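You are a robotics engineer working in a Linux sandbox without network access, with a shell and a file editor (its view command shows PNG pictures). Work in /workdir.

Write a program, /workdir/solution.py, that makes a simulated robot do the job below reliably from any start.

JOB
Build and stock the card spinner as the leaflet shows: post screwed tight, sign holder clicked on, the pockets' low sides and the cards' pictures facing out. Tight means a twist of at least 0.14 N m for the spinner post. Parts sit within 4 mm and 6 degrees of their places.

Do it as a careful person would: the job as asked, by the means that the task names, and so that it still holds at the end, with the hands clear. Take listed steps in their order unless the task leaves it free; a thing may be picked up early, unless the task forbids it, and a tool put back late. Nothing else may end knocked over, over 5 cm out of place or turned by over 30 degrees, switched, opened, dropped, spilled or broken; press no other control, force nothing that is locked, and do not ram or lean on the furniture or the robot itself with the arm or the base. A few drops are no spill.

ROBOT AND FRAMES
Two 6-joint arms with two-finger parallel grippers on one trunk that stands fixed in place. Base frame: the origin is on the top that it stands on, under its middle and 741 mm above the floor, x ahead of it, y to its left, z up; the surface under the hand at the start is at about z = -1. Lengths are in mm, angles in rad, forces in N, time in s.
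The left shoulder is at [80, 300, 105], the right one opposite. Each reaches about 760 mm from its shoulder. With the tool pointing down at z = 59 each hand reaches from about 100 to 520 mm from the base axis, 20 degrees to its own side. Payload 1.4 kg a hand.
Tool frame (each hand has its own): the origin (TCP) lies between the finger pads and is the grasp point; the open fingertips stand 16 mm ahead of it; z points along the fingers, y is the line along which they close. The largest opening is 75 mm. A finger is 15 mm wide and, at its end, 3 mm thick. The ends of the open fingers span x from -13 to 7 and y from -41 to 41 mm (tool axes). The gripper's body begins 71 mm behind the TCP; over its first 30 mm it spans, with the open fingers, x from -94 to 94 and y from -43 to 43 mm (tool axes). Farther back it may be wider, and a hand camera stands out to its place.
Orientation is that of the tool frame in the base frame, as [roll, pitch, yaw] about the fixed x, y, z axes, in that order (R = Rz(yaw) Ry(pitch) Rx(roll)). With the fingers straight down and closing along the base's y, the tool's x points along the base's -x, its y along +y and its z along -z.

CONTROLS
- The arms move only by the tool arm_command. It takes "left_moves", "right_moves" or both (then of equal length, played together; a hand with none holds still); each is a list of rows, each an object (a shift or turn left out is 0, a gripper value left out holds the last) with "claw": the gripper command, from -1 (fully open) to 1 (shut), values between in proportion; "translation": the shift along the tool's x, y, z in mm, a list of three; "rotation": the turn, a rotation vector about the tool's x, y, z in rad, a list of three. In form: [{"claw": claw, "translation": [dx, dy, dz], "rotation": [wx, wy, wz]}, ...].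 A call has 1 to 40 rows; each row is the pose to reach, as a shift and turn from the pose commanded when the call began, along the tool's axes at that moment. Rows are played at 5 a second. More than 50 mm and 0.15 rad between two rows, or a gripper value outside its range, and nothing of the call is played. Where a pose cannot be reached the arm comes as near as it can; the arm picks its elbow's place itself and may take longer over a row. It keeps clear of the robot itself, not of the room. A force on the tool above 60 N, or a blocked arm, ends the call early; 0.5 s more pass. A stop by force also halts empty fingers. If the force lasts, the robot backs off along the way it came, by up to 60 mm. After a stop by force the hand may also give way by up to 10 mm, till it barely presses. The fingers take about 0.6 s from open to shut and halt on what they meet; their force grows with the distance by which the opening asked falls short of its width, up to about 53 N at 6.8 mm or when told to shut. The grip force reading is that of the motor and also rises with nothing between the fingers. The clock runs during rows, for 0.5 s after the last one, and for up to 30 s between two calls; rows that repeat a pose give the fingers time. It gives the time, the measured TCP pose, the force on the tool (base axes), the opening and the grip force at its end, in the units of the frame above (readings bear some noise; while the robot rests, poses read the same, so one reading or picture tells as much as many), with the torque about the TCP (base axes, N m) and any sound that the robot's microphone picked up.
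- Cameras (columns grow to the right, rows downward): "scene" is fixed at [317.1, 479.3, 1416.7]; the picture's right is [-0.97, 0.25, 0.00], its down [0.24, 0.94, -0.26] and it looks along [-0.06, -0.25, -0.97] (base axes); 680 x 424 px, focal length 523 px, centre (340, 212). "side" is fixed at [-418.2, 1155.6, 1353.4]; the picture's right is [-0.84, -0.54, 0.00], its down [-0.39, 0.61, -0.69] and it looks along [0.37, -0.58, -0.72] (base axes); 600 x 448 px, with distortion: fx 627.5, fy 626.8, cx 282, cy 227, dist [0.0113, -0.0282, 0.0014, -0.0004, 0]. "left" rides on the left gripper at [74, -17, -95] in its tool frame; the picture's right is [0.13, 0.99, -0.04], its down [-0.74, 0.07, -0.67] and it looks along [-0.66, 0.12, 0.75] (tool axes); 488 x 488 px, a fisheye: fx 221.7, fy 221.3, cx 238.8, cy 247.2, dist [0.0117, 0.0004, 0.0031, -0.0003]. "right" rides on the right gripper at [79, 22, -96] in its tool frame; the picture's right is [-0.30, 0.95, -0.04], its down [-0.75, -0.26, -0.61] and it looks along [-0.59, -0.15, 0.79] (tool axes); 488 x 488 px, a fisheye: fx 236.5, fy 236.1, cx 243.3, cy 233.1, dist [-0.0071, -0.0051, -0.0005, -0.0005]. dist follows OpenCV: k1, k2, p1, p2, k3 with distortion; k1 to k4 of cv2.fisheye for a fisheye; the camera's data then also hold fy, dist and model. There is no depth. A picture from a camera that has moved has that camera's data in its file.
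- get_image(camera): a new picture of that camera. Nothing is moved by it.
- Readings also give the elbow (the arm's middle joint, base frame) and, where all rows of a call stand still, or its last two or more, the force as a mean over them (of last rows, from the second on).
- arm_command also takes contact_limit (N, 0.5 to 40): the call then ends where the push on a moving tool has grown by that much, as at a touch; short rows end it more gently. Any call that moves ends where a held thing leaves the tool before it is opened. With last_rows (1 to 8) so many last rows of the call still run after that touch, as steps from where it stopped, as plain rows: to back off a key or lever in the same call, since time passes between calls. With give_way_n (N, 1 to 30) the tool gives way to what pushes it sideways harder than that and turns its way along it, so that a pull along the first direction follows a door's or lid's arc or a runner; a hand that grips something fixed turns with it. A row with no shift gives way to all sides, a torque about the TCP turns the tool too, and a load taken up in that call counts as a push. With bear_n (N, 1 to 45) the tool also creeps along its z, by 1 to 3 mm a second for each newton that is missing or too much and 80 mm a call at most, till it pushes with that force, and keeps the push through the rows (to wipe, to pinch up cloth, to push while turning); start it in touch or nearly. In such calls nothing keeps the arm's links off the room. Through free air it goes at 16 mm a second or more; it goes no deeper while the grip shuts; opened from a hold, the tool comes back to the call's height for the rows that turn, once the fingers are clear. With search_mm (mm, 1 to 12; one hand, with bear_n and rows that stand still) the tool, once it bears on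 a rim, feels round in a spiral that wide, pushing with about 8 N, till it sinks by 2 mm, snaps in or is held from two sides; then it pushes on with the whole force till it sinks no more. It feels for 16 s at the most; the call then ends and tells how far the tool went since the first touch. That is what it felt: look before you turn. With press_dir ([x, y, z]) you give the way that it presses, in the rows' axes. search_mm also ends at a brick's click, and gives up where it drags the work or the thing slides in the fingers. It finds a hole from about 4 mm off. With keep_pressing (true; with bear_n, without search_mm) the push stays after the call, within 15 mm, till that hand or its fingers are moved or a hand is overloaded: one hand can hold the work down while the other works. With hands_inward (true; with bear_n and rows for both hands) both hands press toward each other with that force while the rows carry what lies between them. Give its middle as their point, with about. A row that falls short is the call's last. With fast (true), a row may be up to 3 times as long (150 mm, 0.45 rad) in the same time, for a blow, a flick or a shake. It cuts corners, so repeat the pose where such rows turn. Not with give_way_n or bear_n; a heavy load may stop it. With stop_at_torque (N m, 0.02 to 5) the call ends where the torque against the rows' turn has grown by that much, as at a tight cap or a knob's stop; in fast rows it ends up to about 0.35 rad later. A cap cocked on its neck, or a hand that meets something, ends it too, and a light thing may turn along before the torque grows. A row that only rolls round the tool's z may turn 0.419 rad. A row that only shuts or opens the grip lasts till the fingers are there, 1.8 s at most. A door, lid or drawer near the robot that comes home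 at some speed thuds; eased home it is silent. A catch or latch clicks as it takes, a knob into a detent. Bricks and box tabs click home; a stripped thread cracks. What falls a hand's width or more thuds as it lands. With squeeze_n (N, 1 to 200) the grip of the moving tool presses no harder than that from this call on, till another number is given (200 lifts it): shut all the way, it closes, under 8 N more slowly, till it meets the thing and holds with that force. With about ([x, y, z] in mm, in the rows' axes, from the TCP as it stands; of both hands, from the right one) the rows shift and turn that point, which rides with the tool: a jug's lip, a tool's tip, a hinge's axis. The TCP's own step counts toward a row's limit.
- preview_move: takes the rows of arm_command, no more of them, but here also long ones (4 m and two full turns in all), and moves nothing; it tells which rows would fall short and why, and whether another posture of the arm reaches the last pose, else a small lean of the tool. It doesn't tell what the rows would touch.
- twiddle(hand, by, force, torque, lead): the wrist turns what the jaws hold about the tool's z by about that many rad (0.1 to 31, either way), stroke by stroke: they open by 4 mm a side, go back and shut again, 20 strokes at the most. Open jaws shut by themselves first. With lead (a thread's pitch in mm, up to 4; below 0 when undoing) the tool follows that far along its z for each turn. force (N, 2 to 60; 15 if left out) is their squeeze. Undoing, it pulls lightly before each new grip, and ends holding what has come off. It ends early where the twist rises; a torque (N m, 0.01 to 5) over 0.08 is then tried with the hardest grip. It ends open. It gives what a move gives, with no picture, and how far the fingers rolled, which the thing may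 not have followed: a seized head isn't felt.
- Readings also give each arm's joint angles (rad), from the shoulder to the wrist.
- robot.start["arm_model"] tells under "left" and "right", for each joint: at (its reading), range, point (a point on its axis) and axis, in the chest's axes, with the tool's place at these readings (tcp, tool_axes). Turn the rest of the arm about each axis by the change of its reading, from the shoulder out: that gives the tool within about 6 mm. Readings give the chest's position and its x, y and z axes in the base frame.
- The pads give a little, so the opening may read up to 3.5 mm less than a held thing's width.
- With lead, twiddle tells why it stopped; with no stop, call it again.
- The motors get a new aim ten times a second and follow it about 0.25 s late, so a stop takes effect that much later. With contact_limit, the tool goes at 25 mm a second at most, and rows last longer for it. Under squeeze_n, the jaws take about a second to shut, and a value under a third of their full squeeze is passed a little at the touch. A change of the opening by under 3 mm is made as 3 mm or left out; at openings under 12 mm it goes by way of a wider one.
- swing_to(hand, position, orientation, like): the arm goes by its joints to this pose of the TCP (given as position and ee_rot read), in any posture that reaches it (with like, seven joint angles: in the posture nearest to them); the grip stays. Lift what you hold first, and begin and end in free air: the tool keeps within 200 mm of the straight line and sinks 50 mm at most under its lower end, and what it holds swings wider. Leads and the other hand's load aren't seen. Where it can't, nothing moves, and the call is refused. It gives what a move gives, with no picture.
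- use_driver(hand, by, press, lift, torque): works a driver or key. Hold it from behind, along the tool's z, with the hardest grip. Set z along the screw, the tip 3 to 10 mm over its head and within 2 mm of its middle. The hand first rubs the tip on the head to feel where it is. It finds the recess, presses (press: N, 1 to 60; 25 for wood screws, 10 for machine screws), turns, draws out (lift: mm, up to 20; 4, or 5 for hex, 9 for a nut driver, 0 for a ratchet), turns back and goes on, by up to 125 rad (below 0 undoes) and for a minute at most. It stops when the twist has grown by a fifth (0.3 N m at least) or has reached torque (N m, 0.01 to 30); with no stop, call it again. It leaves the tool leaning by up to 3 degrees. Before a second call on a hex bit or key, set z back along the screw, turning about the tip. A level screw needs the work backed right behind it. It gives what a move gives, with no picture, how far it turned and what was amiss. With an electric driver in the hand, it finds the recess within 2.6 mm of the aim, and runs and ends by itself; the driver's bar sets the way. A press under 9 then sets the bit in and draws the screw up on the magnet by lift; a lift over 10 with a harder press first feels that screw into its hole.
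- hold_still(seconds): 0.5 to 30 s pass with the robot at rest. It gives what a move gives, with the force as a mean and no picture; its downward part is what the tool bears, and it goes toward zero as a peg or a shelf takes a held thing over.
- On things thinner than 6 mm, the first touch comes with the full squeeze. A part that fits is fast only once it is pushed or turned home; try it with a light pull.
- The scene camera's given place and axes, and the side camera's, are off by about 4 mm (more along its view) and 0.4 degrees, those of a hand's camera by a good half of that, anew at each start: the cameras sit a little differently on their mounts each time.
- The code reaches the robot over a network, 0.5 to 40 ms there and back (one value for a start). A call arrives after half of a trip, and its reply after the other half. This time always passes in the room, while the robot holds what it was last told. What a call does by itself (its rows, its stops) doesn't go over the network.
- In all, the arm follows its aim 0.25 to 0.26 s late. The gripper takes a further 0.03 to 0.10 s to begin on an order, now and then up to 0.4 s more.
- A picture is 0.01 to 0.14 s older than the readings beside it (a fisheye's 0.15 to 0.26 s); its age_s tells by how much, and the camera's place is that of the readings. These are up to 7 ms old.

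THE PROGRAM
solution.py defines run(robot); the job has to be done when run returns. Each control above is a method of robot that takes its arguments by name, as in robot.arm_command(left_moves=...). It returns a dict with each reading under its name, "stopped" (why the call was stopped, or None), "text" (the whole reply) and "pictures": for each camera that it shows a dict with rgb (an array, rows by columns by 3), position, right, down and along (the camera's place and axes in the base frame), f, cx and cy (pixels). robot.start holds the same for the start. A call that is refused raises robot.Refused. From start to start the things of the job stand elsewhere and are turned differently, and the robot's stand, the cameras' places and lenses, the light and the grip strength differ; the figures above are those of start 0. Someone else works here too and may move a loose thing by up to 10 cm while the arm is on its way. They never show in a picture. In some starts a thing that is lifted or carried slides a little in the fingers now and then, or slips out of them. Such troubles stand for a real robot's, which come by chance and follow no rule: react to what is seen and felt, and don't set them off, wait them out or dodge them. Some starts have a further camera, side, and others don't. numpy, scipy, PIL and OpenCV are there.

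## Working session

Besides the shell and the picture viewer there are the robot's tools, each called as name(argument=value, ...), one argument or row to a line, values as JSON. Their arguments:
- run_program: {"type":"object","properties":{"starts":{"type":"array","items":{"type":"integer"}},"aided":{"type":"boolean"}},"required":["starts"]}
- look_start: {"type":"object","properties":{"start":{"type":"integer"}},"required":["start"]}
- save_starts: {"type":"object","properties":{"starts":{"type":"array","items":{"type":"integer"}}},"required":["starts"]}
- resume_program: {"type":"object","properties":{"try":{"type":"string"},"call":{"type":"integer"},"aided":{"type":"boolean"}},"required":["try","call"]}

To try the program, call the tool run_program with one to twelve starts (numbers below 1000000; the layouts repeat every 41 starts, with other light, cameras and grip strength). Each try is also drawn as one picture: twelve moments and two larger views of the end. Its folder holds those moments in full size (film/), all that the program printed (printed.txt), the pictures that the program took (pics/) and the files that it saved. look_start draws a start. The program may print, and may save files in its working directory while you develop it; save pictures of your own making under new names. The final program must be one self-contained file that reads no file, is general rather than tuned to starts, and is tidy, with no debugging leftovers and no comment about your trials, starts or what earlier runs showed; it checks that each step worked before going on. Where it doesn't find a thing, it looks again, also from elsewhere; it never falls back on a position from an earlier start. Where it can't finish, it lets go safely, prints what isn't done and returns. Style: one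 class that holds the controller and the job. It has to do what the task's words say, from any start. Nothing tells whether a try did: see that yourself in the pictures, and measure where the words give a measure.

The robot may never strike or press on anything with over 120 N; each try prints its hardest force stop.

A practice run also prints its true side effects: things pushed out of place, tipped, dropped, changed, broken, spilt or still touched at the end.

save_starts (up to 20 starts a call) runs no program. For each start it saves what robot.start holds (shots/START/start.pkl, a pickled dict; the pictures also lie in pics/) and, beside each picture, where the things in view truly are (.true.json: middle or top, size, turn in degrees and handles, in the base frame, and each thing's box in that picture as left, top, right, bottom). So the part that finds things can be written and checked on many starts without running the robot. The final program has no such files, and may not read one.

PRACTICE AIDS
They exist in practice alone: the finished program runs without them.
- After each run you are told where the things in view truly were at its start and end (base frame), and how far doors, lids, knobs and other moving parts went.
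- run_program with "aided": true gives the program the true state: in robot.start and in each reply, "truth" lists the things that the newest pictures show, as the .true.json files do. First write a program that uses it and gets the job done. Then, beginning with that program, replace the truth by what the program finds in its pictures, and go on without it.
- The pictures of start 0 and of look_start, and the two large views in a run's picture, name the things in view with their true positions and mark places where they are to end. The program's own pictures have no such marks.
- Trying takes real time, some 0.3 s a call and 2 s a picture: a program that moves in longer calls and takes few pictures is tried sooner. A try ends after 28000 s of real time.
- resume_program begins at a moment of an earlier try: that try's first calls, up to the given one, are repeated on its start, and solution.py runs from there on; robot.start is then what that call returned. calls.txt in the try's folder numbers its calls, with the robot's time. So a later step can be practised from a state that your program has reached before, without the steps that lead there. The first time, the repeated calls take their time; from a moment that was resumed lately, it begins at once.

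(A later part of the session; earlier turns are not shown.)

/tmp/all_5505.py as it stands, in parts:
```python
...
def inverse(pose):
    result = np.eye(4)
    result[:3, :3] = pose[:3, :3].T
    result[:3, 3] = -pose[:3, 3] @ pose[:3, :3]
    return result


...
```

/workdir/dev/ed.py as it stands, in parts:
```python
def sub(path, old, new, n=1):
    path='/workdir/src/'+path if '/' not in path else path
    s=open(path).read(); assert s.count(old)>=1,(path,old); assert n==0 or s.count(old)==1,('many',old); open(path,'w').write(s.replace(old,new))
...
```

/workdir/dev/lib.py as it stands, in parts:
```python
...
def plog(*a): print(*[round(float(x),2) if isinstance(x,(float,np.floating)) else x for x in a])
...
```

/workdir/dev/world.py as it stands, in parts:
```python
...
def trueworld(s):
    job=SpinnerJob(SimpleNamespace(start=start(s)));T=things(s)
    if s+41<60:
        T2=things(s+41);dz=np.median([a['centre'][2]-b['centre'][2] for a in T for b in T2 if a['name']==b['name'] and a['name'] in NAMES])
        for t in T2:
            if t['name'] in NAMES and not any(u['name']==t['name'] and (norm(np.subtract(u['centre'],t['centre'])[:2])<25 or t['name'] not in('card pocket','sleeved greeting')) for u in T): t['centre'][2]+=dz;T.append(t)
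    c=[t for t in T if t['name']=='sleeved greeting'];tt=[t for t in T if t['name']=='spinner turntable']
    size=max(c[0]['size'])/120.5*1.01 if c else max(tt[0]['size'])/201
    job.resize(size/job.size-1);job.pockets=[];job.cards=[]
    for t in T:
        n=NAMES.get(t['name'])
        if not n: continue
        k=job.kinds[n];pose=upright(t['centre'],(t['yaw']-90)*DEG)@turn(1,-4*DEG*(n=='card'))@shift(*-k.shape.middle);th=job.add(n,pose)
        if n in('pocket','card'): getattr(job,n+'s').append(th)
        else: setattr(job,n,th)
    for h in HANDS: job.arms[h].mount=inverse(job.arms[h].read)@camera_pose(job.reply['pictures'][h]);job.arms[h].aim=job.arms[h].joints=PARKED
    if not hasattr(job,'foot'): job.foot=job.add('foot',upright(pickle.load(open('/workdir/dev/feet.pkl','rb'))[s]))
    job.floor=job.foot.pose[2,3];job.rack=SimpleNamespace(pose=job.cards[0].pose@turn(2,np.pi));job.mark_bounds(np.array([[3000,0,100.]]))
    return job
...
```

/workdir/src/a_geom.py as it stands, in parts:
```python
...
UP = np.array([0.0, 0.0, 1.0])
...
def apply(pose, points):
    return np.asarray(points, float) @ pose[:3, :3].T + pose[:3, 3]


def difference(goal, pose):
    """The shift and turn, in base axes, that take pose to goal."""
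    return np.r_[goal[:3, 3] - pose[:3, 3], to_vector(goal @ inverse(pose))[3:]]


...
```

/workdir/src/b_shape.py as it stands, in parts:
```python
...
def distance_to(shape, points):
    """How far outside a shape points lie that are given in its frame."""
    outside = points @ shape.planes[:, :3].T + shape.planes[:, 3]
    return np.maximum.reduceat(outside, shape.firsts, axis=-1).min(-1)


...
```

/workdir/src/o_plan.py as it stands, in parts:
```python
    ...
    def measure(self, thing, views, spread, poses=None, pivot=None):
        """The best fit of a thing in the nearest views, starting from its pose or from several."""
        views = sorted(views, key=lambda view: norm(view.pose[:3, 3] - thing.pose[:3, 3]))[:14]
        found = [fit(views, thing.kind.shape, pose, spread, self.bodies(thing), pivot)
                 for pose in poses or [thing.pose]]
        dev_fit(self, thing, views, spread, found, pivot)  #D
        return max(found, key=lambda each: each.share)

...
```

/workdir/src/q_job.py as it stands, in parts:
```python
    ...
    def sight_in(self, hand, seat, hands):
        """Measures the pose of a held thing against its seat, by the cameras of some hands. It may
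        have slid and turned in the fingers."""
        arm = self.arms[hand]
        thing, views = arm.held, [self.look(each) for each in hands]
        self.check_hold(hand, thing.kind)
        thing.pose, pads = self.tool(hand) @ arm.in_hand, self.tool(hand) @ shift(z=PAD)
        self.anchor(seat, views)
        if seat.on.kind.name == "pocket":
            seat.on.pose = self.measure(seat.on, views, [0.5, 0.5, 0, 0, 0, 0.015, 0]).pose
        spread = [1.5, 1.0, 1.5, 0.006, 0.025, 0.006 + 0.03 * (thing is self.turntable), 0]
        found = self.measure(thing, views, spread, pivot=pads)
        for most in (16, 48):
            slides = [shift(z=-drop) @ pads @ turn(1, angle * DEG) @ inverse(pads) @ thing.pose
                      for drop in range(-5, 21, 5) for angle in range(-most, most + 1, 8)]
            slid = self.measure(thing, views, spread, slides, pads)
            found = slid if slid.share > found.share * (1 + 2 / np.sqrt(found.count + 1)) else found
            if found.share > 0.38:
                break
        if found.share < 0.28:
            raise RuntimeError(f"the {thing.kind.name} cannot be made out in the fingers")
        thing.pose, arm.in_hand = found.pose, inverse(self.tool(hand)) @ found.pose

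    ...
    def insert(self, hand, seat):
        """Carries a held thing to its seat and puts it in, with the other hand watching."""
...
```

```bash
cd /workdir && cat src/d_parts.py src/o_plan.py
```

```text
# ---------------------------------------------------------------------------- the parts

# The kit's measures at size 1; its true size is found from the turntable. Each part's frame lies
# in the middle of its underside. The low side of a pocket and the picture of a card face along x.
COLLAR, SPINDLE, STUD = 20.0, 73.0, 85.0
BEARING, DISC, HUB = 10.0, 15.5, 38.0
SLOT_CIRCLE, SLOT_STEP = 78.1, 72 * DEG
POST_SHOULDER, POST, THREAD = 107.5, 115.5, 5.4
HOLDER, SOCKET = 29.2, 15.5
TAB, POCKET_FLOOR, LOW_WALL, HIGH_WALL = 11.0, 3.3, 32.6, 62.6
CARD = 119.5
RACK, RACK_PLACES, CARD_ROW = 17.0, 46.6 * np.arange(-2, 3), -113.3


def kit(size):
    """The kinds of parts: their shapes, and by what colour, section and turns they are found."""
    slot = frame((-5.2, 5.2), (-21, 21), 0)
    slots = [turn(2, i * SLOT_STEP) @ shift(SLOT_CIRCLE, 0, DISC) for i in range(5)]
    ovals = [moved(shift(x, 0, 42) @ np.diag([1, 37, 21, 1]) @ turn(1, np.pi / 2), rim(1, 0, 60))
             for x in (-1.7, 1.7)]
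    rack = box((-116.5, 116.5), (-171.3, 61.7), (0, RACK))
    shapes = {
        "foot": shape_of([drum(65.2, 0, 8.2), drum(23.3, 13.7, COLLAR, 19.1), drum(6.7, COLLAR, SPINDLE),
                          drum(2.3, SPINDLE, STUD), hull(drum(64, 8, 13.5, 23).corners)]),
        "bearing": shape_of([drum(19.1, 0, BEARING)], [rim(8.0, BEARING), rim(19.1, 3.3), rim(19.1, 6.7)]),
        "turntable": shape_of([drum(100.4, 0, DISC), drum(18.6, DISC, HUB - 0.4)],
                              [moved(pose, slot) for pose in slots] + [rim(6.8, HUB - 0.4)]),
        "post": shape_of([drum(11.3, 0, 3), drum(11.3, 3, 7, 7.5), drum(7.5, 7, POST_SHOULDER),
                          drum(5.8, POST_SHOULDER, POST)]),
        "holder": shape_of([drum(13.3, 0.6, HOLDER - 1.2, bevel=1.5)], [rim(4.5, HOLDER - 1.2)]),
        "sign": shape_of([hull(np.vstack(ovals)[::2, :3], ovals), drum(4, 0, 24)]),
        "pocket": shape_of([box((-6.3, -3.1), (-47.7, 47.7), (0, HIGH_WALL)),
                            box((-3.1, 6.3), (-47.7, 47.7), (0, LOW_WALL)),
                            box((-4, 4), (-19.5, 19.5), (-TAB, 0))],
                           [frame((-3.1, 3.1), (-44.6, 44.6), LOW_WALL)]),
        "card": shape_of([box((-1.5, 1.5), (-43.7, 43.7), (0, CARD))]),
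        "stocked card": shape_of([hull(np.vstack([frame((-4, 2), (-43.7, 43.7), 0),    # all that it sways through
                                                  frame((-1.5, 14), (-43.7, 43.7), CARD)])[:, :3])]),
        "stock": shape_of([drum(98, 0, DISC + POCKET_FLOOR + CARD, 104)]),    # the room that pockets and cards take
        "rack": shape_of([rack], [moved(shift(x, 0, RACK), slot) for x in RACK_PLACES]),
        "full rack": shape_of([rack] + [box((x - 5, x + 5), (-48.3, 48.3), (RACK, RACK + HIGH_WALL))
                                        for x in RACK_PLACES]
                              + [hull(box((x - 2, x + 2), (CARD_ROW - 44, CARD_ROW + 44),
                                          (RACK, RACK + CARD)).corners) for x in RACK_PLACES]),
    }
    shapes["fallen post"] = shapes["post"]
    any_way, one_way, two_ways = np.arange(-90, 90, 6) * DEG, [0.0], [0.0, np.pi]
    level, reversible = [np.eye(4)], [turn(2, angle) for angle in two_ways]
    leans = [turn(2, yaw) @ turn(1, 14 * DEG) for yaw in np.arange(0, 360, 60) * DEG]
    fallen = [way @ shift(0, size * POST / 2, 9) @ turn(0, np.pi / 2) for way in reversible]
    # The colour, the section that has it, the yaws of that section, the attitudes in which the
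    # part shows such a section, and the mass (kg).
    traits = {
        "foot": ("white", [drum(62, 5, 9)], one_way, level, 0.8),
        "bearing": ("steel", [drum(17, 8, 10)], one_way, level + leans, 0.05),
        "turntable": ("pink", [drum(17, 28, 32)], one_way, [turn(2, i * SLOT_STEP / 4) for i in range(4)], 0.29),
        "post": ("brass", [drum(6, 73, 77)], one_way, level, 0.12),
        "fallen post": ("brass", [box((-5, 5), (-48, 48), (7, 11))], any_way, fallen, 0.12),
        "holder": ("pink", [drum(12, 16, 20)], one_way, level, 0.01),
        "sign": ("white", [box((-1, 1), (-32, 32), (40, 44))], any_way, level, 0.01),
        "pocket": ("teal", [box((-4, 4), (-46, 46), (23, 27))], any_way, reversible, 0.04),
        "card": ("white", [box((-1, 1), (-41, 41), (88, 92))], any_way, level, 0.01),
        "full rack": ("teal", [box((x - 3, x + 3), (-46, 46), (62, 66)) for x in RACK_PLACES],
                      any_way, reversible, 0.8),
    }
    traits.update({name: (None, [rack], any_way, level, 0.01) for name in ("stocked card", "stock", "rack")})
    kinds = {name: SimpleNamespace(name=name, shape=scaled(shapes[name], size), colour=colour,
                                   section=scaled(shape_of(section), size), yaws=yaws, attitudes=attitudes,
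                                   weight=9.81 * mass * size ** 3)
             for name, (colour, section, yaws, attitudes, mass) in traits.items()}
    # Where the pads may go, how thick the part is there, the turns that leave it alike for the
    # fingers, their squeeze (N), and how far it rises till it is free.
    all_ways = np.arange(0, 360, 15) * DEG
    holds = {
        "bearing": ([(0, 0, 11 / size)], 38.2, all_ways, 40, 20),
        "turntable": ([(0, 0, 27.5)], 37.2, all_ways, 200, 25),
        "post": ([(0, 0, 70), (0, 0, 88)], 15.0, all_ways, 200, 30),
        "holder": ([(0, 0, 19)], 26.6, all_ways, 200, 25),
        "sign": ([(0, 0, 46), (0, 0, 61)], 3.4, two_ways, 30, 25),
        "pocket": ([(-4.7, y, 54) for y in (0, -17, 17, -34, 34)] + [(-4.7, y, 59) for y in (0, -10, 10)],
                   3.2, one_way, 40, 25),
        "card": ([(0, y, CARD - z) for y in (0, -24, 24) for z in (18, 28, 38)], 3.0, one_way, 25, 22),
        "stocked card": ([(5, 0, CARD - 18)], 3.0, one_way, 25, 22),
    }
    for name, (pads, thickness, alike, squeeze, rise) in holds.items():
        grips = [hand_pose(size * np.array(pad), yaw * DEG, pitch * DEG) @ shift(z=-PAD) for pad in pads
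                 for yaw in ((90, -90) if alike is one_way else (90,)) for pitch in range(-40, 73, 8)]
        vars(kinds[name]).update(grips=grips, thickness=size * thickness, alike=alike, squeeze=squeeze,
                                 opening=size * thickness + (17 if thickness > 6 else 14), rise=rise)
    kinds["stocked card"].opening += 12
    # The part that it sits on, its poses there, and how deep it goes in.
    seats = {
        "bearing": ("foot", [upright(COLLAR * UP, yaw) for yaw in all_ways], STUD - COLLAR),
        "turntable": ("foot", [upright((COLLAR + BEARING) * UP, yaw) for yaw in all_ways],
                      STUD - COLLAR - BEARING),
        "post": ("foot", [upright((SPINDLE + THREAD) * UP, yaw) for yaw in all_ways], STUD - SPINDLE - THREAD),
        "holder": ("post", [upright(POST_SHOULDER * UP, yaw) for yaw in all_ways], POST - POST_SHOULDER),
        "sign": ("holder", [upright((HOLDER - SOCKET) * UP, yaw) for yaw in all_ways], SOCKET),
        "pocket": ("turntable", slots, TAB),
        "card": ("pocket", [shift(1.0, 0, POCKET_FLOOR) @ turn(1, -3 * DEG)], LOW_WALL - POCKET_FLOOR),
    }
    for name, (host, poses, depth) in seats.items():
        vars(kinds[name]).update(host=host, depth=size * depth, stand_off=6.0 * (name == "card"),
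                                 seats=[shift(*(size - 1) * pose[:3, 3]) @ pose for pose in poses],
                                 on_spindle=name in ("bearing", "turntable"))
    return kinds


def seat_on(on, pose, depth, swivel=0.0):
    """A seat: the thing that it is on, the pose there, how deep a part goes in, and by how much the
    part is turned in the fingers beforehand."""
    return SimpleNamespace(on=on, pose=pose, depth=depth, swivel=swivel)


    # ------------------------------------------------------------------------ keeping clear

    def bodies(self, *but):
        return [(thing.kind.shape, thing.pose) for thing in self.things
                if not any(thing is other for other in but)]

    def balls(self, hand, joints, gap):
        """The middles and radii of balls that fill an arm, and of points on what it holds."""
        arm = self.arms[hand]
        bent = joints + self.sag(hand, joints)
        middles, radii = arm_balls(hand, bent + arm.error.joints, gap, arm.mount)
        load = np.zeros((0, 3))
        if arm.held:
            load = apply(true_pose(hand, bent, arm.error) @ arm.in_hand, arm.held.kind.shape.edges[::3, :3])
        return np.vstack([apply(arm.error.root, middles), load]), np.r_[radii, np.zeros(len(load))]

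    def space_of(self, hand):
        """The balls that fill a resting arm."""
        arm = self.arms[hand]
        if arm.space[0] is not arm.aim:
            middles, radii = self.balls(hand, arm.aim, OPEN)
            arm.space = arm.aim, middles[(radii > 6) | (radii == 0)], radii[(radii > 6) | (radii == 0)]
        return arm.space[1:]

    def clearance(self, hand, joints, gap=None, touching=()):
        """The least distance from an arm and its load to all else. The fingers and the load may
        meet the things that they are touching."""
        arm = self.arms[hand]
        middles, radii = self.balls(hand, joints, arm.gap if gap is None else gap)
        bulky = np.arange(len(radii)) < np.count_nonzero(radii) - 2 * len(FINGER_BALLS)
        local = apply(inverse(self.zone.pose), middles[2:])[:, :2]
        others, their_radii = self.space_of(OTHER[hand])
        own = self_clearance(hand, middles, radii)
        if own < 45:    # the robot guards itself too, by its motors' angles
            own = min(own, self_clearance(hand, *arm_balls(hand, joints, OPEN, arm.mount)))
        gaps = [(middles[:, 2] - radii - self.floor - np.where(bulky, 25, -25 if touching else 8))[2:],
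                np.minimum(local - self.zone.low, self.zone.high - local).min(1) - radii[2:],
                self.clutter.query(middles, distance_upper_bound=100)[0] - radii - 14,
                (cdist(middles, others) - their_radii).min(1) - radii - 30, own,
                (middles[LINK_BALLS - 2] - ARM_ROOT[hand]) @ turn(2, joints[0])[:3, 0] - 35]    # wrist to first axis
        middles, radii, bulky = middles[1:], radii[1:], bulky[1:]    # the shoulder stays where it is
        for each in self.things:
            shape, local = each.kind.shape, apply(inverse(each.pose), middles)
            near = norm(local - shape.middle) < shape.reach + radii + 30
            if any(each is touched for touched in touching):
                near &= bulky
            if each is not arm.held and near.any():
                gaps.append(distance_to(shape, local[near]) - radii[near])
        self.why = int(np.argmin([each.min() for each in gaps]))  #D
        return min(each.min() for each in gaps)

    def route(self, hand, goal):
        """Postures by which an arm gets to a goal, clear of everything."""
        start = self.arms[hand].aim
        ends = [(forward(hand, joints)[:3, 3], self.clearance(hand, joints)) for joints in (start, goal)]

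        def clear(a, b, margin):
            count = int(abs(a - b).max() / 0.025) + 2
            for joints in self.rng.permutation(np.linspace(a, b, count)):
                place = forward(hand, joints)[:3, 3]
                need = min([margin] + [min(room, 6) - 2 + norm(place - end) / 10 for end, room in ends])
                if self.clearance(hand, joints) < need:
                    return False
            return True

        def escapes(joints):
            pose = forward(hand, joints)
            ways = [shift(z=up) @ pose @ shift(z=-back) for up, back in ((40, 0), (0, 50), (60, 40), (120, 0))]
            ways = [np.minimum(solve(hand, way), JOINT_HIGH) for way in ways]
            ways += [joints - [0, lift, bend, 0, 0, 0] for lift, bend in ((0.15, 0.1), (0.3, 0), (0.3, 0.25))]
            ways += [np.r_[joints[0], PARKED[1:4], joints[4:]], np.r_[joints[0], PARKED[1:]]]
            ways += list(joints + self.rng.normal(size=(8, 6)) * 0.2 - [0, 0.2, 0, 0, 0, 0])
            return [way for way in ways if joint_room(way) >= 0]

        for margin in (25, 15, 7):
            if clear(start, goal, margin):
                return [goal]
            outs, ins = ([end] + [way for way in escapes(end) if clear(end, way, margin)]
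                         for end in (start, goal))
            pairs = sorted(itertools.product(outs, ins),
                           key=lambda pair: norm(np.diff([start, *pair, goal], axis=0)).sum())
            for out, back in pairs:
                if clear(out, back, margin):
                    return [way for way in (out, back) if way is not start and way is not goal] + [goal]
        # Failing that, these ways branch out at random till two of them meet.
        trees = [[ways[:1]] + [[ways[0], way] for way in ways[1:]] for ways in (outs, ins)]
        for side in [0, 1] * 250:
            path = trees[side][self.rng.integers(len(trees[side]))]
            way = path[-1] + self.rng.normal(size=6) * self.rng.choice([0.04, 0.15]) - [0, 0.05, 0, 0, 0, 0]
            if joint_room(way) >= 0 and clear(path[-1], way, 7):
                trees[side].append(path + [way])
                other = min(trees[1 - side], key=lambda each: norm(each[-1] - way))
                if clear(way, other[-1], 7):
                    return (path + [way] + other[::-1])[::1 - 2 * side][1:]
        return None

    def travel(self, hand, goal, gap=None):
        """Goes to a posture by a clear route; tells whether it got there."""
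        arm, postures = self.arms[hand], self.route(hand, goal)
        plog('route', hand, postures and len(postures), goal)  #D
        arm.bias = np.zeros(3)
        return bool(postures) and self.follow(hand, postures, 0.7 if arm.held else 1.0, gap=gap)

    def berth(self, hand):
        """An arm's raised posture, swung as far aside as there is room."""
        postures = [(PARKED + [swing, 0, 0, 0, 0, 0]) * MIRROR[hand] for swing in (0.9, 0.6, 0.3)]
        return next((joints for joints in postures if self.clearance(hand, joints, OPEN) > 28), PARKED)

    def park(self, hand):
        """Takes an arm up and out of the way."""
        berth = self.berth(hand)
        if norm(self.arms[hand].aim - berth) > 0.05:
            self.travel(hand, berth)

    # ------------------------------------------------------------------------ finding the parts

    def viewpoints(self, hand, points, distance, bodies, avoid=(), height=0.8):
        """Postures from which a hand's camera sees points, the best first: near the distance and
        the height (an angle), and from other directions than the eyes to avoid."""
        target, mount, options = np.mean(points, 0), self.arms[hand].mount, []
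        lows, highs = (0.8, -np.pi, 0.2, -0.6, -0.2, -0.9), (2.4, np.pi, 1.45, 0.6, 0.25, 0.9)
        for far, yaw, rise, pan, tilt, roll in self.rng.uniform(lows, highs, (2500, 6)):
            look = hand_pose(target, yaw, np.pi / 2 - rise) @ shift(z=-far * distance)
            tool = look @ turn(2, roll) @ turn(0, 0.6 * pan) @ turn(1, 0.22 + tilt) @ shift(*-mount[:3, 3])
            joints = self.motors(hand, tool)
            if joint_room(joints) > 0.02:
                apart = min([1.1] + [norm(unit(eye - target) + look[:3, 2]) for eye in avoid])
                options.append((abs(np.log(far)) + 0.5 * abs(rise - height) - apart, joints, look[:3, 3]))
        other = self.arms[OTHER[hand]]
        bodies = bodies + arm_bodies(OTHER[hand], other.aim + other.error.joints, other.gap, other.error.root)
        clear = ((cost + 2 * hidden(points, eye, bodies).mean(), joints)
                 for cost, joints, eye in sorted(options, key=FIRST) if self.clearance(hand, joints, OPEN) > 30)
        return [joints for _, joints in sorted(itertools.islice(clear, 80), key=FIRST)]

    def aim_camera(self, hand, points, distance, bodies=(), avoid=(), height=0.8):
        """Moves a hand's camera to see points; tells whether it could."""
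        postures = self.viewpoints(hand, points, distance, list(bodies), avoid, height)
        return any(self.travel(hand, joints, OPEN) for joints in postures[:3])

    def views_around(self, hand, place, count, distance=230):
        views = []
        for _ in range(count):
            if self.aim_camera(hand, place[None], distance, avoid=[view.pose[:3, 3] for view in views]):
                views.append(self.look(hand))
        return views

    def nearer_hand(self, place):
        return min(HANDS, key=lambda hand: norm(place - ARM_ROOT[hand]))

    def seek(self, kind, views, bodies, centre, extent, growth=0.0, least=0.17):
        """The fit of the likeliest thing of a kind around a place, if the views show one clearly enough."""
        best, best_score, turning = None, least, 0.08 * (len(kind.yaws) * len(kind.attitudes) > 1)
        for pose, response in likely_poses(views, kind, bodies, centre, extent):
            for attitude in kind.attitudes if 0.75 * np.sqrt(response) > best_score else ():
                leaning = 0.07 * (lean(attitude) > DEG)
                found = fit(views, kind.shape, pose @ attitude, [3, 3, 5, leaning, leaning, turning, growth], bodies, pose)
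                score = found.share * np.sqrt(response) * (1 - leaning)
                if score > best_score and found.share > least + 0.13:
                    best, best_score = found, score
        plog('seek', kind.name, best and (best.pose[:3, 3], round(heading(best.pose) / DEG), round(lean(best.pose) / DEG), round(float(best.share), 2)), best_score)  #D
        return best

    def discover(self, name, views, beside=None, growth=0.0):
        """Adds the thing of a kind that the views show, beside another thing or else anywhere;
        takes further views if they show none."""
        areas = [(beside.pose[:3, 3], (200, 200))] if beside else []
        for attempt, least in enumerate((0.17, 0.14, 0.11)):
            for area in areas + [(np.r_[TOP_MIDDLE, self.floor + 4], TOP_EXTENT)]:
                if found := self.seek(self.kinds[name], views, self.bodies(), *area, growth, least):
                    self.resize(found.growth)
                    return self.add(name, righted(found.pose))
            for hand in HANDS:
                for posture in OVERLOOKS[attempt::3]:
                    self.follow(hand, [REST, (0.7 * posture + 0.3 * REST) * MIRROR[hand]])
                    views.append(self.look(hand))
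                self.follow(hand, [REST])
        raise RuntimeError(f"the {name} was not found")

    def add(self, name, pose, on=None):
        self.things.append(SimpleNamespace(kind=self.kinds[name], pose=pose, on=on, home=False))
        return self.things[-1]

    def resize(self, growth):
        if abs(growth) > 1e-4:
            self.size *= 1 + growth
            self.kinds = kit(self.size)
            for thing in self.things:
                thing.kind = self.kinds[thing.kind.name]

    def relocate(self, thing, pose):
        """Gives a thing a new pose; what sits on it goes along."""
        for other in self.things:
            if other.on is thing:
                self.relocate(other, pose @ inverse(thing.pose) @ other.pose)
        thing.pose = pose

    def measure(self, thing, views, spread, poses=None, pivot=None):
        """The best fit of a thing in the nearest views, starting from its pose or from several."""
        views = sorted(views, key=lambda view: norm(view.pose[:3, 3] - thing.pose[:3, 3]))[:14]
        found = [fit(views, thing.kind.shape, pose, spread, self.bodies(thing), pivot)
                 for pose in poses or [thing.pose]]
        dev_fit(self, thing, views, spread, found, pivot)  #D
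        return max(found, key=lambda each: each.share)

    def ground(self, thing, views):
        """Measures a loose, upright thing afresh as standing on the top or the board, if it nearly does."""
        drops = thing.pose[2, 3] - np.array([self.floor, self.board.pose[2, 3]])
        poses = [shift(z=-drop) @ thing.pose for drop in drops if abs(drop) < 5]
        if poses and lean(thing.pose) < DEG:
            thing.pose = self.measure(thing, views, [1.5, 1.5, 0, 0, 0, 0, 0], poses).pose
        return thing

    def mark_bounds(self, cloud):
        """Notes the clutter around the parts, and the zone that the arms keep to, clear of walls."""
        cloud = cloud[cloud[:, 2] > self.floor + 28]
        for shape, pose in self.bodies():
            cloud = cloud[distance_to(shape, apply(inverse(pose), cloud)) > 22]
        cloud = cloud[np.unique((cloud / 6).round(), axis=0, return_index=True)[1]]
        company = KDTree(cloud).query_ball_point(cloud, 70, return_length=True)
        self.clutter = KDTree(cloud[company > (cloud[:, 2] - self.floor) / 25])    # lone high points are mismatches
        back = inverse(self.rack.pose)
        corners = np.vstack([apply(back @ pose, shape.corners) for shape, pose in self.bodies()])[:, :2]
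        arms = np.vstack([apply(back, self.balls(hand, joints, OPEN)[0][:LINK_BALLS])
                          for hand in HANDS for joints in (REST, PARKED)])[:, :2]
        self.zone = SimpleNamespace(pose=self.rack.pose,
                                    low=np.minimum(corners.min(0) - [400, 290], arms.min(0) - 95),
                                    high=np.maximum(corners.max(0) + [200, 290], arms.max(0) + 95))

    def level(self, views):
        """Rights the frame that the arms are calibrated in, till most things stand upright in it,
        and measures them afresh. Gives that turn."""
        for thing in self.things:
            thing.pose = self.measure(thing, views, [3, 3, 3, 0.02, 0.02, 0.02, 0]).pose
        up = unit(np.median([thing.pose[:3, 2] for thing in self.things], 0))
        righting = nudged(self.foot.pose, np.r_[0, 0, 0, np.cross(up, UP)]) @ inverse(self.foot.pose)
        plog('LEVEL', *[thing.pose[:2, 2] / DEG for thing in self.things])  #D
        for arm in self.arms.values():
            arm.error.root = righting @ arm.error.root
        for view in views:
            self.situate(view)
        for thing in self.things:
            thing.pose = righted(righting @ thing.pose)
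            thing.pose = self.measure(thing, views, [1.5, 1.5, 1.5, 0, 0, 0.01, 0]).pose
        return righting

    def survey(self):
        """Calibrates the arms and finds all the parts, first from afar and then from near by."""
        views = self.overlook()
        cloud = self.calibrate(views)
        self.turntable = self.discover("turntable", views, growth=0.04)
        self.foot = self.discover("foot", views)
        self.floor = self.foot.pose[2, 3]
        self.rack = self.discover("full rack", views)
        if (inverse(self.rack.pose) @ self.foot.pose)[1, 3] < 0:    # its cards stand away from the foot
            self.rack.pose = self.rack.pose @ turn(2, np.pi)
        self.post = self.discover("post", views)
        self.mark_bounds(cloud)
        sights = [self.post.pose[:3, 3], self.foot.pose[:3, 3], apply(self.rack.pose, [0, CARD_ROW / 2, 0])]
        self.floor += 70    # till the low parts are known too
        for hand in HANDS:
            for place in sights:
                far = norm(place - ARM_ROOT[hand])
                count = 3 if hand == self.nearer_hand(place) else 2 if far < 650 else 1
                views += self.views_around(hand, place + 40 * UP, count)
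            self.park(hand)
        cloud = self.calibrate(views)
        self.resize(self.measure(self.turntable, views, [3, 3, 3, 0.01, 0.01, 0.02, 0.01]).growth)
        cloud = apply(self.level(views), cloud)
        self.floor = self.foot.pose[2, 3]
        self.board = SimpleNamespace(kind=SimpleNamespace(name="board"), on=None,
                                     pose=shift(*self.turntable.pose[:2, 3], self.post.pose[2, 3]))
        self.holder, self.bearing, self.sign = (self.ground(self.discover(name, views, self.post), views)
                                                for name in ("holder", "bearing", "sign"))
        self.take_stock(views)
        self.mark_bounds(cloud)

    def take_stock(self, views):
        """Measures each pocket and card in the rack, and which way it faces."""
        self.rack.kind = self.kinds["rack"]
        self.pockets, self.cards = (
            [self.add(name, self.rack.pose @ shift(*self.size * np.array([x, y, RACK])), self.rack)
             for x in RACK_PLACES] for name, y in (("pocket", 0), ("card", CARD_ROW)))
        for card in self.cards * 2:
            stand = upright(card.pose[:3, 3], heading(self.rack.pose))
            leans = [stand @ turn(1, angle * DEG) for angle in (-4, 0, 4)]
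            card.pose = self.measure(card, views, [1, 1, 0.3, 0, 0.02, 0.01, 0], leans).pose
        for pocket in self.pockets:
            ways = [pocket.pose, pocket.pose @ turn(2, np.pi)]
            pocket.pose = self.measure(pocket, views, [0.7, 0.7, 0.3, 0, 0, 0.01, 0], ways).pose
        for card in self.cards:
            self.find_picture(card, views)

    def find_picture(self, card, views):
        """Turns a card's pose so that it faces the way that its printed side does."""
        across, up = np.meshgrid(np.linspace(-24, 24, 33), np.linspace(CARD - 31, CARD - 5, 19))
        patch, votes = apply(card.pose, self.size * np.dstack([0 * up, across, up])), 0.0
        for view in views:
            way = view.pose[:3, 3] - patch.mean((0, 1))
            facing = unit(way) @ card.pose[:3, 0]
            seen, darkness = print_seen(view, patch, self.bodies(card))
            weight = seen ** 2 * max(0, abs(facing) - 0.15) * (250 / max(norm(way), 200)) ** 4
            votes += weight * np.sign(facing) * np.log(np.clip(darkness / 0.018, 0.4, 4))
        plog('picture', votes)  #D
        card.pose = card.pose @ turn(2, np.pi * (votes < 0))

    def trace(self, thing, views, centre, extent):
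        """The fit of a thing, with all that it is joined to, where it was or else around a place."""
        shape, bodies = self.as_one(thing)
        kind = SimpleNamespace(**{**vars(thing.kind), "shape": shape})
        if thing is self.turntable and thing.on:
            kind.attitudes = [turn(2, angle * DEG) for angle in range(0, 360, 18)]
        leaning = 0.04 * (thing is not self.foot and not thing.on)
        spread = np.array([4, 4, 4, leaning, leaning, 0.08 * (len(kind.yaws) * len(kind.attitudes) > 1), 0])
        found = [fit(views, shape, thing.pose, spread, bodies)]
        for each in [kind] + [self.kinds["fallen post"]] * (thing is self.post):
            found += filter(None, [self.seek(each, views, bodies, centre, extent)])
        plog('TRACE', kind.name, np.array([each.share for each in found]))  #D
        best = max(found, key=lambda each: each.share + 0.04 * (each is found[0]))
        return fit(views, shape, best.pose, spread / 2, bodies)

    def find_again(self, root):
        """Looks at a thing on the top from several sides; if it is not there, seeks it all over the top."""
        mark = self.turntable if self.turntable.on is root else max(self.stack(root), key=lambda part: bool(part.kind.colour))
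        floor, views = self.floor, []
        height = floor + 4 + mark.pose[2, 3] - root.pose[2, 3]
        for middle, extent in ((mark.pose[:2, 3], (130, 130)), (TOP_MIDDLE, TOP_EXTENT)):
            self.floor += 70    # it may stand anywhere
            for hand in HANDS:
                place = np.r_[middle, height] + [0, np.sign(ARM_ROOT[hand][1]) * (extent[1] - extent[0]) / 2, 40]
                if not self.arms[hand].held:
                    views += self.views_around(hand, place, 3 if hand == self.nearer_hand(place) else 1, 190 + extent[0] / 2)
                    self.park(hand)
                views.append(self.look(hand))
            self.floor = floor
            found = self.trace(mark, views, np.r_[middle, height], extent)
            plog('FOUND', mark.kind.name, found.share, found.count, (difference(found.pose, mark.pose) * [1, 1, 1, 57, 57, 57]).round(1), dev_err(mark.kind, found.pose, [t for v in views for t in v.truth or []]))  #D
            if found.share > 0.3:
                self.relocate(root, righted(found.pose @ inverse(mark.pose) @ root.pose))
                if root is self.bearing:
                    self.ground(root, views)
                return
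        raise RuntimeError(f"the {root.kind.name} is lost or has fallen over")
```

```bash
cd /workdir && grep -n "^PAD\|^[A-Z_, ]* = " src/n_ctrl.py src/a_geom.py | head -50 && cat src/y_dev.py | head -70 && cat build.sh
```

```text
src/n_ctrl.py:5:OPEN, HOVER = 75.0, 6.0
src/n_ctrl.py:6:TOP_MIDDLE, TOP_EXTENT = (300, 0), (330, 820)    # the part of the top that the hands reach
src/n_ctrl.py:8:SEARCH = 1.5 * np.array([[(0, 0), (0, 1), (0, -1)], [(0, 0), (1, 0), (-1, 0)], [(0, 0), (1, 1), (-1, -1)],
src/n_ctrl.py:10:SWAYS = (0.0, 2.5, -2.5, 4.5, -4.5, 0.0)
src/n_ctrl.py:11:TIGHT = 0.24    # N m: well above the twist that is asked, for the reading is rough
src/n_ctrl.py:12:MOST_GIVE = 0.4    # rad: how far a motor may lag behind its aim
src/n_ctrl.py:13:CLICKS = {"snap", "click"}
src/n_ctrl.py:14:MISHAPS = 4    # how many are put right in one step of the job before it is given up
src/n_ctrl.py:15:REST = np.array([0.0, -0.35, 0.1, 1.3, 0.0, 0.0])
src/n_ctrl.py:16:PARKED = np.array([0.0, -0.55, -0.05, 1.4, 0.0, 0.0])
src/n_ctrl.py:17:FIRST = operator.itemgetter(0)
src/n_ctrl.py:18:OTHER = {"left": "right", "right": "left"}
src/n_ctrl.py:19:MIRROR = {"left": np.ones(6), "right": np.array([-1.0, 1, 1, 1, -1, -1])}
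src/n_ctrl.py:21:OVERLOOKS = np.array([(-0.6, -0.1, 0.2, 1.4, 0.6, 1.2), (-0.7, 0.1, -0.4, 1.3, -0.2, 1.5),
src/a_geom.py:18:DEG = np.pi / 180
src/a_geom.py:19:HANDS = ("left", "right")
src/a_geom.py:20:UP = np.array([0.0, 0.0, 1.0])
src/a_geom.py:110:ARM_ROOT = {"left": np.array([60.0, 300.0, 105.0]), "right": np.array([60.0, -300.0, 105.0])}
src/a_geom.py:111:SHOULDER, UPPER_ARM, FOREARM, WRIST = 20.0, 264.0, (245.0, 60.0), 74.0
src/a_geom.py:112:LINKS = [(2, shift(SHOULDER)), (1, shift(z=UPPER_ARM)), (1, shift(FOREARM[0], 0, FOREARM[1])),
src/a_geom.py:114:JOINT_LOW = np.array([-2.0, -1.3, -1.3, -1.5, -1.35, -2.04])
src/a_geom.py:115:JOINT_HIGH = np.array([2.0, 2.0, 1.45, 1.52, 1.35, 2.04])
src/a_geom.py:116:LINK_MASS = np.array([0.0, 1.47, 0.98, 0.47, 0.4, 0.7])
src/a_geom.py:117:JOINT_SAG = np.array([0.05, 0.045, 0.06, 0.27, 0.83, 0.3]) * DEG    # per N m, unseen by the motors
src/a_geom.py:118:FIRST_JOINT_PLAY = 0.13 * DEG
src/a_geom.py:119:STIFFNESS = np.array([80.0, 80.0, 80.0, 10.0, 10.0, 10.0])    # N m per rad
src/a_geom.py:120:PAD = 8.0    # how far the middle of the pads lies ahead of the tool's origin
src/a_geom.py:121:HOME = np.array([0.0, 0.45, -0.3, 1.42, 0.0, 0.0])


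import pickle, sys, traceback
np.set_printoptions(precision=2, suppress=True, linewidth=200)
DEV = SimpleNamespace(log=[], views=[], calls=0, truth={}, extra=[], n=0, miss=[])
def plog(*a):
    with open('trace.txt', 'a') as f: print(*[round(float(x), 2) if isinstance(x, (float, np.floating)) else x for x in a], file=f)
def dev_call(self, h, n):
    d = self.reply; a = self.arms[h]; f = sys._getframe(1); names = []
    while f and len(names) < 3:
        if f.f_code.co_name not in ('play',): names.append(f.f_code.co_name)
        f = f.f_back
    ex = [l for l in d['text'].split('\n') if not l.startswith(('left_', 'right_', 'time_s', 'chest', 'left joints', 'right joints'))]
    tag = '<'.join(names[:2])
    if tag != 'glide<settle' or ex: plog(' ', DEV.calls, h[0], tag, n, self.tool(h)[:3, 3].round(1), 'lag', (a.read[:3, 3] - forward(h, a.aim)[:3, 3]).round(1), 'F', np.round(d[h + '_force']).astype(int), 'Tz', d[h + '_torque'][2], 'gap', d[h + '_finger_gap'], d[h + '_grip_force'], 't', d['time_s'], *ex)
    DEV.log.append((tag, h, a.aim.copy(), a.joints.copy(), {k: v for k, v in d.items() if k not in ('pictures', 'truth')}))
def dev_view(self, v):
    self.situate(v); v.call = DEV.calls; v.truth = DEV.truth; DEV.views.append(SimpleNamespace(**{k: getattr(v, k) for k in ('hand', 'lens', 'mount', 'joints', 'stance', 'pose', 'call', 'truth')}))
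TRUE_NAMES = {'foot': 'spinner foot', 'bearing': 'thrust bearing', 'turntable': 'spinner turntable', 'post': 'spinner post', 'holder': 'sign holder', 'sign': 'oval sign', 'pocket': 'card pocket', 'card': 'sleeved greeting', 'stocked card': 'sleeved greeting'}
def dev_err(kind, pose, truth=None):
    c = apply(pose, kind.shape.middle); T = [t for t in (truth or DEV.truth or []) if t['name'] == TRUE_NAMES.get(kind.name)]
    if not T: return ''
    t = min(T, key=lambda t: norm(c - t['centre']))
    y = {'pocket': 360, 'card': 360, 'sign': 180, 'turntable': 72}.get(kind.name)
    return 'err %s' % (c - t['centre']).round(1) + (' yaw %.0f' % wrap(heading(pose) / DEG + 90 - t['yaw'], y) if y else '') + ' tilt %.1f/%s' % (lean(pose) / DEG, t['tilt'])
def dev_fit(self, thing, views, spread, found, pivot):
    b = max(found, key=lambda f: f.share)
    plog('fit', len(DEV.extra), thing.kind.name, [v.call for v in views] if len(views) < 5 else len(views), 'share', np.array([f.share for f in found]), b.count, 'd', (b.change[:6] * [1, 1, 1, 57, 57, 57]).round(1), dev_err(thing.kind, b.pose, [t for v in views[:4] for t in v.truth or []]))
    DEV.extra.append(dict(name=thing.kind.name, calls=[v.call for v in views], spread=spread, pivot=pivot, start=thing.pose, pose=b.pose, size=self.size, others=[(t.kind.name, t.pose) for t in self.things if t is not thing]))
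def dev_world(job):
    T = [t for v in DEV.views[-14:] for t in v.truth or []]
    for t in job.things: plog('  world', t.kind.name, t.pose[:3, 3].round(1), round(heading(t.pose) / DEG), dev_err(t.kind, t.pose, T))
def dev_state(job, tag):
    plog('STATE', tag, DEV.calls)
    pickle.dump({k: v for k, v in vars(job).items() if k not in ('robot', 'reply')}, open('state_%s.pkl' % tag, 'wb'))
def dev_load(job, blob, calls):
    import base64, lzma; fresh = job.arms
    vars(job).update(pickle.loads(lzma.decompress(base64.b64decode(blob)))); DEV.calls = calls
    job.kinds = kit(job.size)
    for h, a in job.arms.items(): vars(a).update({**vars(fresh[h]), **vars(a)})
    job.note(job.robot.start)
    for t in job.things: t.kind = job.kinds[t.kind]; t.pose = to_pose(to_vector(t.pose)); t.home = getattr(t, 'home', job.root(t) is job.foot)
class Spy:
    def __init__(self, robot): self.r = robot; self.start = robot.start; self.Refused = robot.Refused
    def __getattr__(self, name):
        def f(**k):
            r = getattr(self.r, name)(**k); DEV.calls += 1
            if name == 'get_image': DEV.truth = r.get('truth')
            return r
        return f
def dev_save(job):
    keep = ('hand', 'lens', 'mount', 'joints', 'stance', 'pose', 'call', 'truth')
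    pickle.dump(dict(log=DEV.log, extra=DEV.extra, views=[{k: getattr(v, k) for k in keep} for v in DEV.views], err={h: a.error for h, a in job.arms.items()}), open('log.pkl', 'wb'))
def run(robot):
    job = SpinnerJob(Spy(robot))
    try: experiment(job)
    except Exception: plog(traceback.format_exc()); print(traceback.format_exc().splitlines()[-1]); dev_state(job, 'fail'); dev_save(job); [job.look(h) for h in HANDS]
    dev_save(job)
def tr(name):
    return [(t['centre'], t['yaw'], t['tilt']) for t in DEV.truth or [] if t['name'] == TRUE_NAMES[name]]
def peek(job, *names):
    job.robot.get_image(camera='side' if 'side' in job.robot.start.get('pictures', {}) else 'scene')
    plog('TRUE', *[(n, tr(n)) for n in names])
#!/bin/bash
# build.sh experiment.py [run state] -> dev build ; build.sh -> final build
cd /workdir
if [ -n "$2" ]; then python3 dev/embed.py $2 $3; else echo > exp/blob.py; fi
if [ -n "$1" ]; then cat src/[a-w]_*.py src/y_dev.py exp/blob.py "$1" > solution.py; else cat src/[a-x]_*.py | grep -v '#D$' > solution.py; fi
python3 -m py_compile solution.py
```

```bash
cd /workdir && sed -n 1,206p src/n_ctrl.py
```

```text
# ---------------------------------------------------------------------------- the robot and its job

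OPEN, HOVER = 75.0, 6.0
TOP_MIDDLE, TOP_EXTENT = (300, 0), (330, 820)    # the part of the top that the hands reach
# Rounds of places, off the middle of a seat, at which a part is tried.
SEARCH = 1.5 * np.array([[(0, 0), (0, 1), (0, -1)], [(0, 0), (1, 0), (-1, 0)], [(0, 0), (1, 1), (-1, -1)],
                         [(0, 0), (1, -1), (-1, 1)], [(0, 2), (0, -2), (2, 0)]])
SWAYS = (0.0, 2.5, -2.5, 4.5, -4.5, 0.0)
TIGHT = 0.24    # N m: well above the twist that is asked, for the reading is rough
MOST_GIVE = 0.4    # rad: how far a motor may lag behind its aim
CLICKS = {"snap", "click"}
MISHAPS = 4    # how many are put right in one step of the job before it is given up
REST = np.array([0.0, -0.35, 0.1, 1.3, 0.0, 0.0])
PARKED = np.array([0.0, -0.55, -0.05, 1.4, 0.0, 0.0])
FIRST = operator.itemgetter(0)
OTHER = {"left": "right", "right": "left"}
MIRROR = {"left": np.ones(6), "right": np.array([-1.0, 1, 1, 1, -1, -1])}
# High postures of the left arm, between the arms' roots, from which it overlooks the top.
OVERLOOKS = np.array([(-0.6, -0.1, 0.2, 1.4, 0.6, 1.2), (-0.7, 0.1, -0.4, 1.3, -0.2, 1.5),
                      (-0.4, -0.3, 0.4, 0.8, -0.3, 0.6), (0.0, -0.4, 0.3, 1.4, -0.6, -0.6),
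                      (0.0, -0.5, 0.2, 1.4, -0.5, -1.1), (-0.4, -0.2, 0.1, 1.3, -0.4, -1.1),
                      (-0.5, 0.2, -0.6, 1.4, -0.2, -1.1), (-0.3, -0.1, 0.1, 1.4, 0.8, -1.5),
                      (-0.4, -0.2, 0.2, 1.4, 0.7, -0.9), REST])


class SpinnerJob:
    """Drives the arms, keeps track of the parts, and builds the spinner."""

    def __init__(self, robot):
        self.robot = robot
        self.arms = {hand: SimpleNamespace(error=arm_error(hand, np.zeros(15)), swing=None, held=None,
                                           load=0.0, bias=np.zeros(3), space=[None])
                     for hand in HANDS}
        self.size, self.floor, self.things, self.heard = 0.94, -5.0, [], set()
        self.kinds, self.rng = kit(self.size), np.random.default_rng(0)
        self.note(robot.start)
        for arm in self.arms.values():
            arm.aim, arm.sent, arm.press = arm.joints, arm.read, 0.0

    # ------------------------------------------------------------------------ moving

    def note(self, reply):
        """Takes over a reply's readings."""
        self.reply = reply
        self.heard |= {sound for sound in CLICKS if sound in reply.get("text", "").partition("heard:")[2]}
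        for hand, arm in self.arms.items():
            arm.read = shift(*reply[hand + "_position"])
            arm.read[:3, :3] = Rotation.from_euler("xyz", reply[hand + "_ee_rot"]).as_matrix()
            arm.joints, arm.gap = solve(hand, arm.read), reply[hand + "_finger_gap"]
            swing = arm.joints[0]
            arm.swing = np.clip(swing if arm.swing is None else arm.swing,
                                swing - FIRST_JOINT_PLAY, swing + FIRST_JOINT_PLAY)

    def sag(self, hand, joints):
        return sag(hand, joints, self.arms[hand].load)

    def bent(self, hand):
        """The joint angles with the play and sag that the motors do not see."""
        arm = self.arms[hand]
        return np.r_[arm.swing, arm.joints[1:]] + self.sag(hand, arm.joints)

    def tool(self, hand):
        """Where the tool truly is."""
        return true_pose(hand, self.bent(hand), self.arms[hand].error)

    def motors(self, hand, tool):
        """The motor angles at which the tool truly has a pose."""
        error = self.arms[hand].error
        joints = solve(hand, inverse(error.root) @ tool)
        return joints - error.joints - self.sag(hand, joints)

    def play(self, hand, aims, gap=None, press=None, **options):
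        """Commands a series of motor angles; tells whether the arm followed to the end.

        The soft joints are aimed so far beyond them that they bear what is held, or press down."""
        arm, steps = self.arms[hand], []
        press = -arm.load if press is None else press
        sent, force = arm.sent, arm.press
        for aim in aims + aims[-1:] * int(abs(press - force) / 3 + 1 - len(aims)):
            force += np.clip(press - force, -3, 3)
            beyond = np.clip(aim + force * give(hand, aim), JOINT_LOW, JOINT_HIGH)
            way = difference(forward(hand, beyond), sent)
            count = int(max(norm(way[:3]) / 49, norm(way[3:]) / 0.147)) + 1
            for _ in range(count):
                sent = nudged(sent, way / count)
                steps.append((aim, sent, force))
        claw = {} if gap is None else {"claw": float(1 - 2 * gap / OPEN)}
        for first in range(0, len(steps), 40):
            vectors = [to_vector(inverse(arm.sent) @ step[1]).tolist() for step in steps[first:first + 40]]
            rows = [{"translation": vector[:3], "rotation": vector[3:], **claw} for vector in vectors]
            self.note(self.robot.arm_command(**{hand + "_moves": rows}, **options))
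            arm.aim, arm.sent, arm.press = steps[first + len(rows) - 1]
            dev_call(self, hand, len(rows))  #D
            if self.reply["stopped"] or "out of reach" in self.reply["text"]:
                self.aim_afresh(hand)
                return False
        return True

    def aim_afresh(self, hand):
        """Makes the present pose the commanded one, from which later rows count."""
        arm = self.arms[hand]
        arm.aim = np.clip(arm.joints, JOINT_LOW, JOINT_HIGH)
        arm.sent, arm.press = forward(hand, arm.aim), 0.0
        angles = Rotation.from_matrix(arm.sent[:3, :3]).as_euler("xyz")
        self.note(self.robot.swing_to(hand=hand, position=arm.sent[:3, 3].tolist(),
                                      orientation=angles.tolist()))
        dev_call(self, hand, 0)  #D

    def follow(self, hand, postures, pace=1.0, **options):
        """Moves by the joints through postures, easing in and out."""
        aims, start = [], self.arms[hand].aim
        for goal in postures:
            poses = [forward(hand, joints) for joints in np.linspace(start, goal, 9)]
            steps = np.array([difference(*pair) for pair in zip(poses, poses[1:])])
            rows = 8 * max(norm(steps[:, :3]).max() / 45, norm(steps[:, 3:]).max() / 0.135) / pace
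            aims += [start + (goal - start) * part for part in eased(rows)]
            start = goal
        return self.play(hand, aims, **options)

    def glide(self, hand, tools, speed=50.0, **options):
        """Moves the tool along straight lines through poses."""
        arm, aims = self.arms[hand], []
        start = forward(hand, arm.aim)
        for tool in tools:
            joints = self.motors(hand, shift(*arm.bias) @ tool)
            if joint_room(joints) < -0.1:
                raise RuntimeError("a pose is out of reach")
            way = difference(forward(hand, joints), start)
            rows = max(5 * norm(way[:3]) / speed, norm(way[3:]) / 0.1)
            aims += [solve(hand, nudged(start, way * part)) for part in eased(rows)]
            start = nudged(start, way)
        return self.play(hand, aims, **options)

    def settle(self, hand, tool, point, tolerance=0.5, stroke=4.0):
        """Brings a point of the tool's frame to its place. Each try comes from above, so that the
        joints' friction leaves the same miss, and the next one allows for it."""
        arm = self.arms[hand]
        for attempt in range(7):
            miss = apply(tool, point) - apply(self.tool(hand), point)
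            if attempt: DEV.miss.append(miss.round(1))  #D
            if attempt:
                if norm(miss * [1, 1, 0.4]) < tolerance:
                    break
                arm.bias = np.clip(arm.bias + miss * (1.0 if attempt == 1 else 0.7), -8, 8)
            self.glide(hand, [shift(z=stroke) @ tool, tool], 30)
        plog('   settle', *DEV.miss, 'bias', self.arms[hand].bias.round(1)); DEV.miss = []  #D

    def move_fingers(self, hand, gap, squeeze=200):
        self.play(hand, [self.arms[hand].aim] * 4, gap, press=0, squeeze_n=squeeze)

    # ------------------------------------------------------------------------ looking

    def look(self, hand):
        """A view through a hand's camera, once the arm has come to rest."""
        before = self.tool(hand)  #D
        self.note(self.robot.hold_still(seconds=0.5))
        DEV.log.append(('look', hand, self.arms[hand].aim.copy(), self.arms[hand].joints.copy(), {k: v for k, v in self.reply.items() if k not in ('pictures', 'truth')}, difference(self.tool(hand), before)))  #D
        picture = self.robot.get_image(camera=hand)["pictures"][hand]
        view = SimpleNamespace(hand=hand, rgb=np.array(picture["rgb"]), lens=lens_of(picture),
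                               mount=inverse(self.arms[hand].read) @ camera_pose(picture),
                               joints=self.bent(hand),
                               stance={each: (self.bent(each), self.arms[each].gap) for each in HANDS})
        dev_view(self, view)  #D
        return self.situate(prepare(view))

    def situate(self, view):
        """Works out where a view was taken from, and where the arms were."""
        arm = self.arms[view.hand]
        arm.mount = nudged(view.mount, arm.error.mount)
        view.pose = true_pose(view.hand, view.joints, arm.error) @ arm.mount
        pads = itertools.product((-20, -15, -10), view.stance[view.hand][1] * np.array([-0.5, 0.5]),
                                 (-25, -30, -35, -40))
        view.finger_pixels = project(view.lens, apply(inverse(arm.mount), list(pads)))
        view.robot = []
        for hand, (joints, gap) in view.stance.items():
            error = self.arms[hand].error
            view.robot += arm_bodies(hand, joints + error.joints, gap, error.root)
        return view

    def calibrate(self, views):
        """Finds the arms' errors from views, and the places of the room that these show."""
        matches = match_views(views)
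        errors = calibrate(views, matches)
        for hand in HANDS:
            self.arms[hand].error = errors[hand]
            plog(hand, errors[hand].joints / DEG, errors[hand].root[:3, 3], errors[hand].mount[:3], len(matches[0]))  #D
        for view in views:
            self.situate(view)
        return point_cloud(views, matches)

    def overlook(self):
        """Raises both hands and takes views of the whole top."""
        for hand, arm in self.arms.items():
            raised = solve(hand, nudged(arm.read, np.r_[0, 0, 45, -0.14 * chain(hand, arm.joints)[1][1]]))
            self.follow(hand, [np.minimum(raised, JOINT_HIGH), np.r_[arm.joints[0], REST[1:]]], gap=OPEN)
        for hand in HANDS:
            self.follow(hand, [REST])
            self.aim_afresh(hand)
        views = []
        for hand in HANDS:
            for posture in OVERLOOKS:
                self.follow(hand, [posture * MIRROR[hand]])
                views.append(self.look(hand))
        return views
```

```bash
cd /workdir && python3 - <<'EOF'
import sys
sys.path.insert(0,'/workdir/dev')
from ed import *
sub('o_plan.py', '''    def measure(self, thing, views, spread, poses=None, pivot=None):''', '''    def measure(self, thing, views, spread, poses=None, pivot=None, merit=lambda found: found.share):''')
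sub('o_plan.py', '''        return max(found, key=lambda each: each.share)

    def ground''', '''        return max(found, key=merit)

    def ground''')
sub('q_job.py', '''        spread = [1.5, 1.0, 1.5, 0.006, 0.025, 0.006 + 0.03 * (thing is self.turntable), 0]
        found = self.measure(thing, views, spread, pivot=pads)
''', '''        spread = [1.5, 1.0, 1.5, 0.006, 0.025, 0.006 + 0.03 * (thing is self.turntable), 0]

        def merit(each):
            fingers = apply(inverse(each.pose) @ pads, np.outer((-8, 0, 7), UP))
            return each.share * each.count ** 0.2 * (distance_to(thing.kind.shape, fingers).min() < 3)

        found = self.measure(thing, views, spread, pivot=pads)
''')
sub('q_job.py', '''            slid = self.measure(thing, views, spread, slides, pads)
            found = slid if slid.share > found.share * (1 + 2 / np.sqrt(found.count + 1)) else found
''', '''            slid = self.measure(thing, views, spread, slides, pads, merit)
            plog('SLID', thing.kind.name, merit(found), merit(slid), (difference(slid.pose, found.pose) * [1, 1, 1, 57, 57, 57]).round(1)) if merit(slid) > merit(found) * (1 + 2 / np.sqrt(found.count + 1)) else 0  #D
            found = slid if merit(slid) > merit(found) * (1 + 2 / np.sqrt(found.count + 1)) else found
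''')
EOF
grep -n "def distance_to" -A14 src/b_shape.py; ./build.sh exp/e10.py; cat exp/e10.py
```

```text
88:def distance_to(shape, points):
89-    """How far outside a shape points lie that are given in its frame."""
90-    outside = points @ shape.planes[:, :3].T + shape.planes[:, 3]
91-    return np.maximum.reduceat(outside, shape.firsts, axis=-1).min(-1)
92-
93-
94-def hidden(points, eye, bodies):
95-    """Which points cannot be seen from the eye for the bodies, each a shape and its pose."""
96-    result = np.zeros(len(points), bool)
97-    ways, lengths = unit(points - eye), norm(points - eye)
98-    for shape, pose in bodies:
99-        middle = apply(pose, shape.middle) - eye
100-        near = ~result & (norm(ways * np.clip(ways @ middle, 0, lengths)[:, None] - middle) < shape.reach)
101-        if near.any():
102-            outside = shape.planes[:, :3] @ apply(inverse(pose), eye) + shape.planes[:, 3] + 0.1
def experiment(job):
    job.survey(); dev_world(job); dev_state(job, 'survey'); job.build()
```

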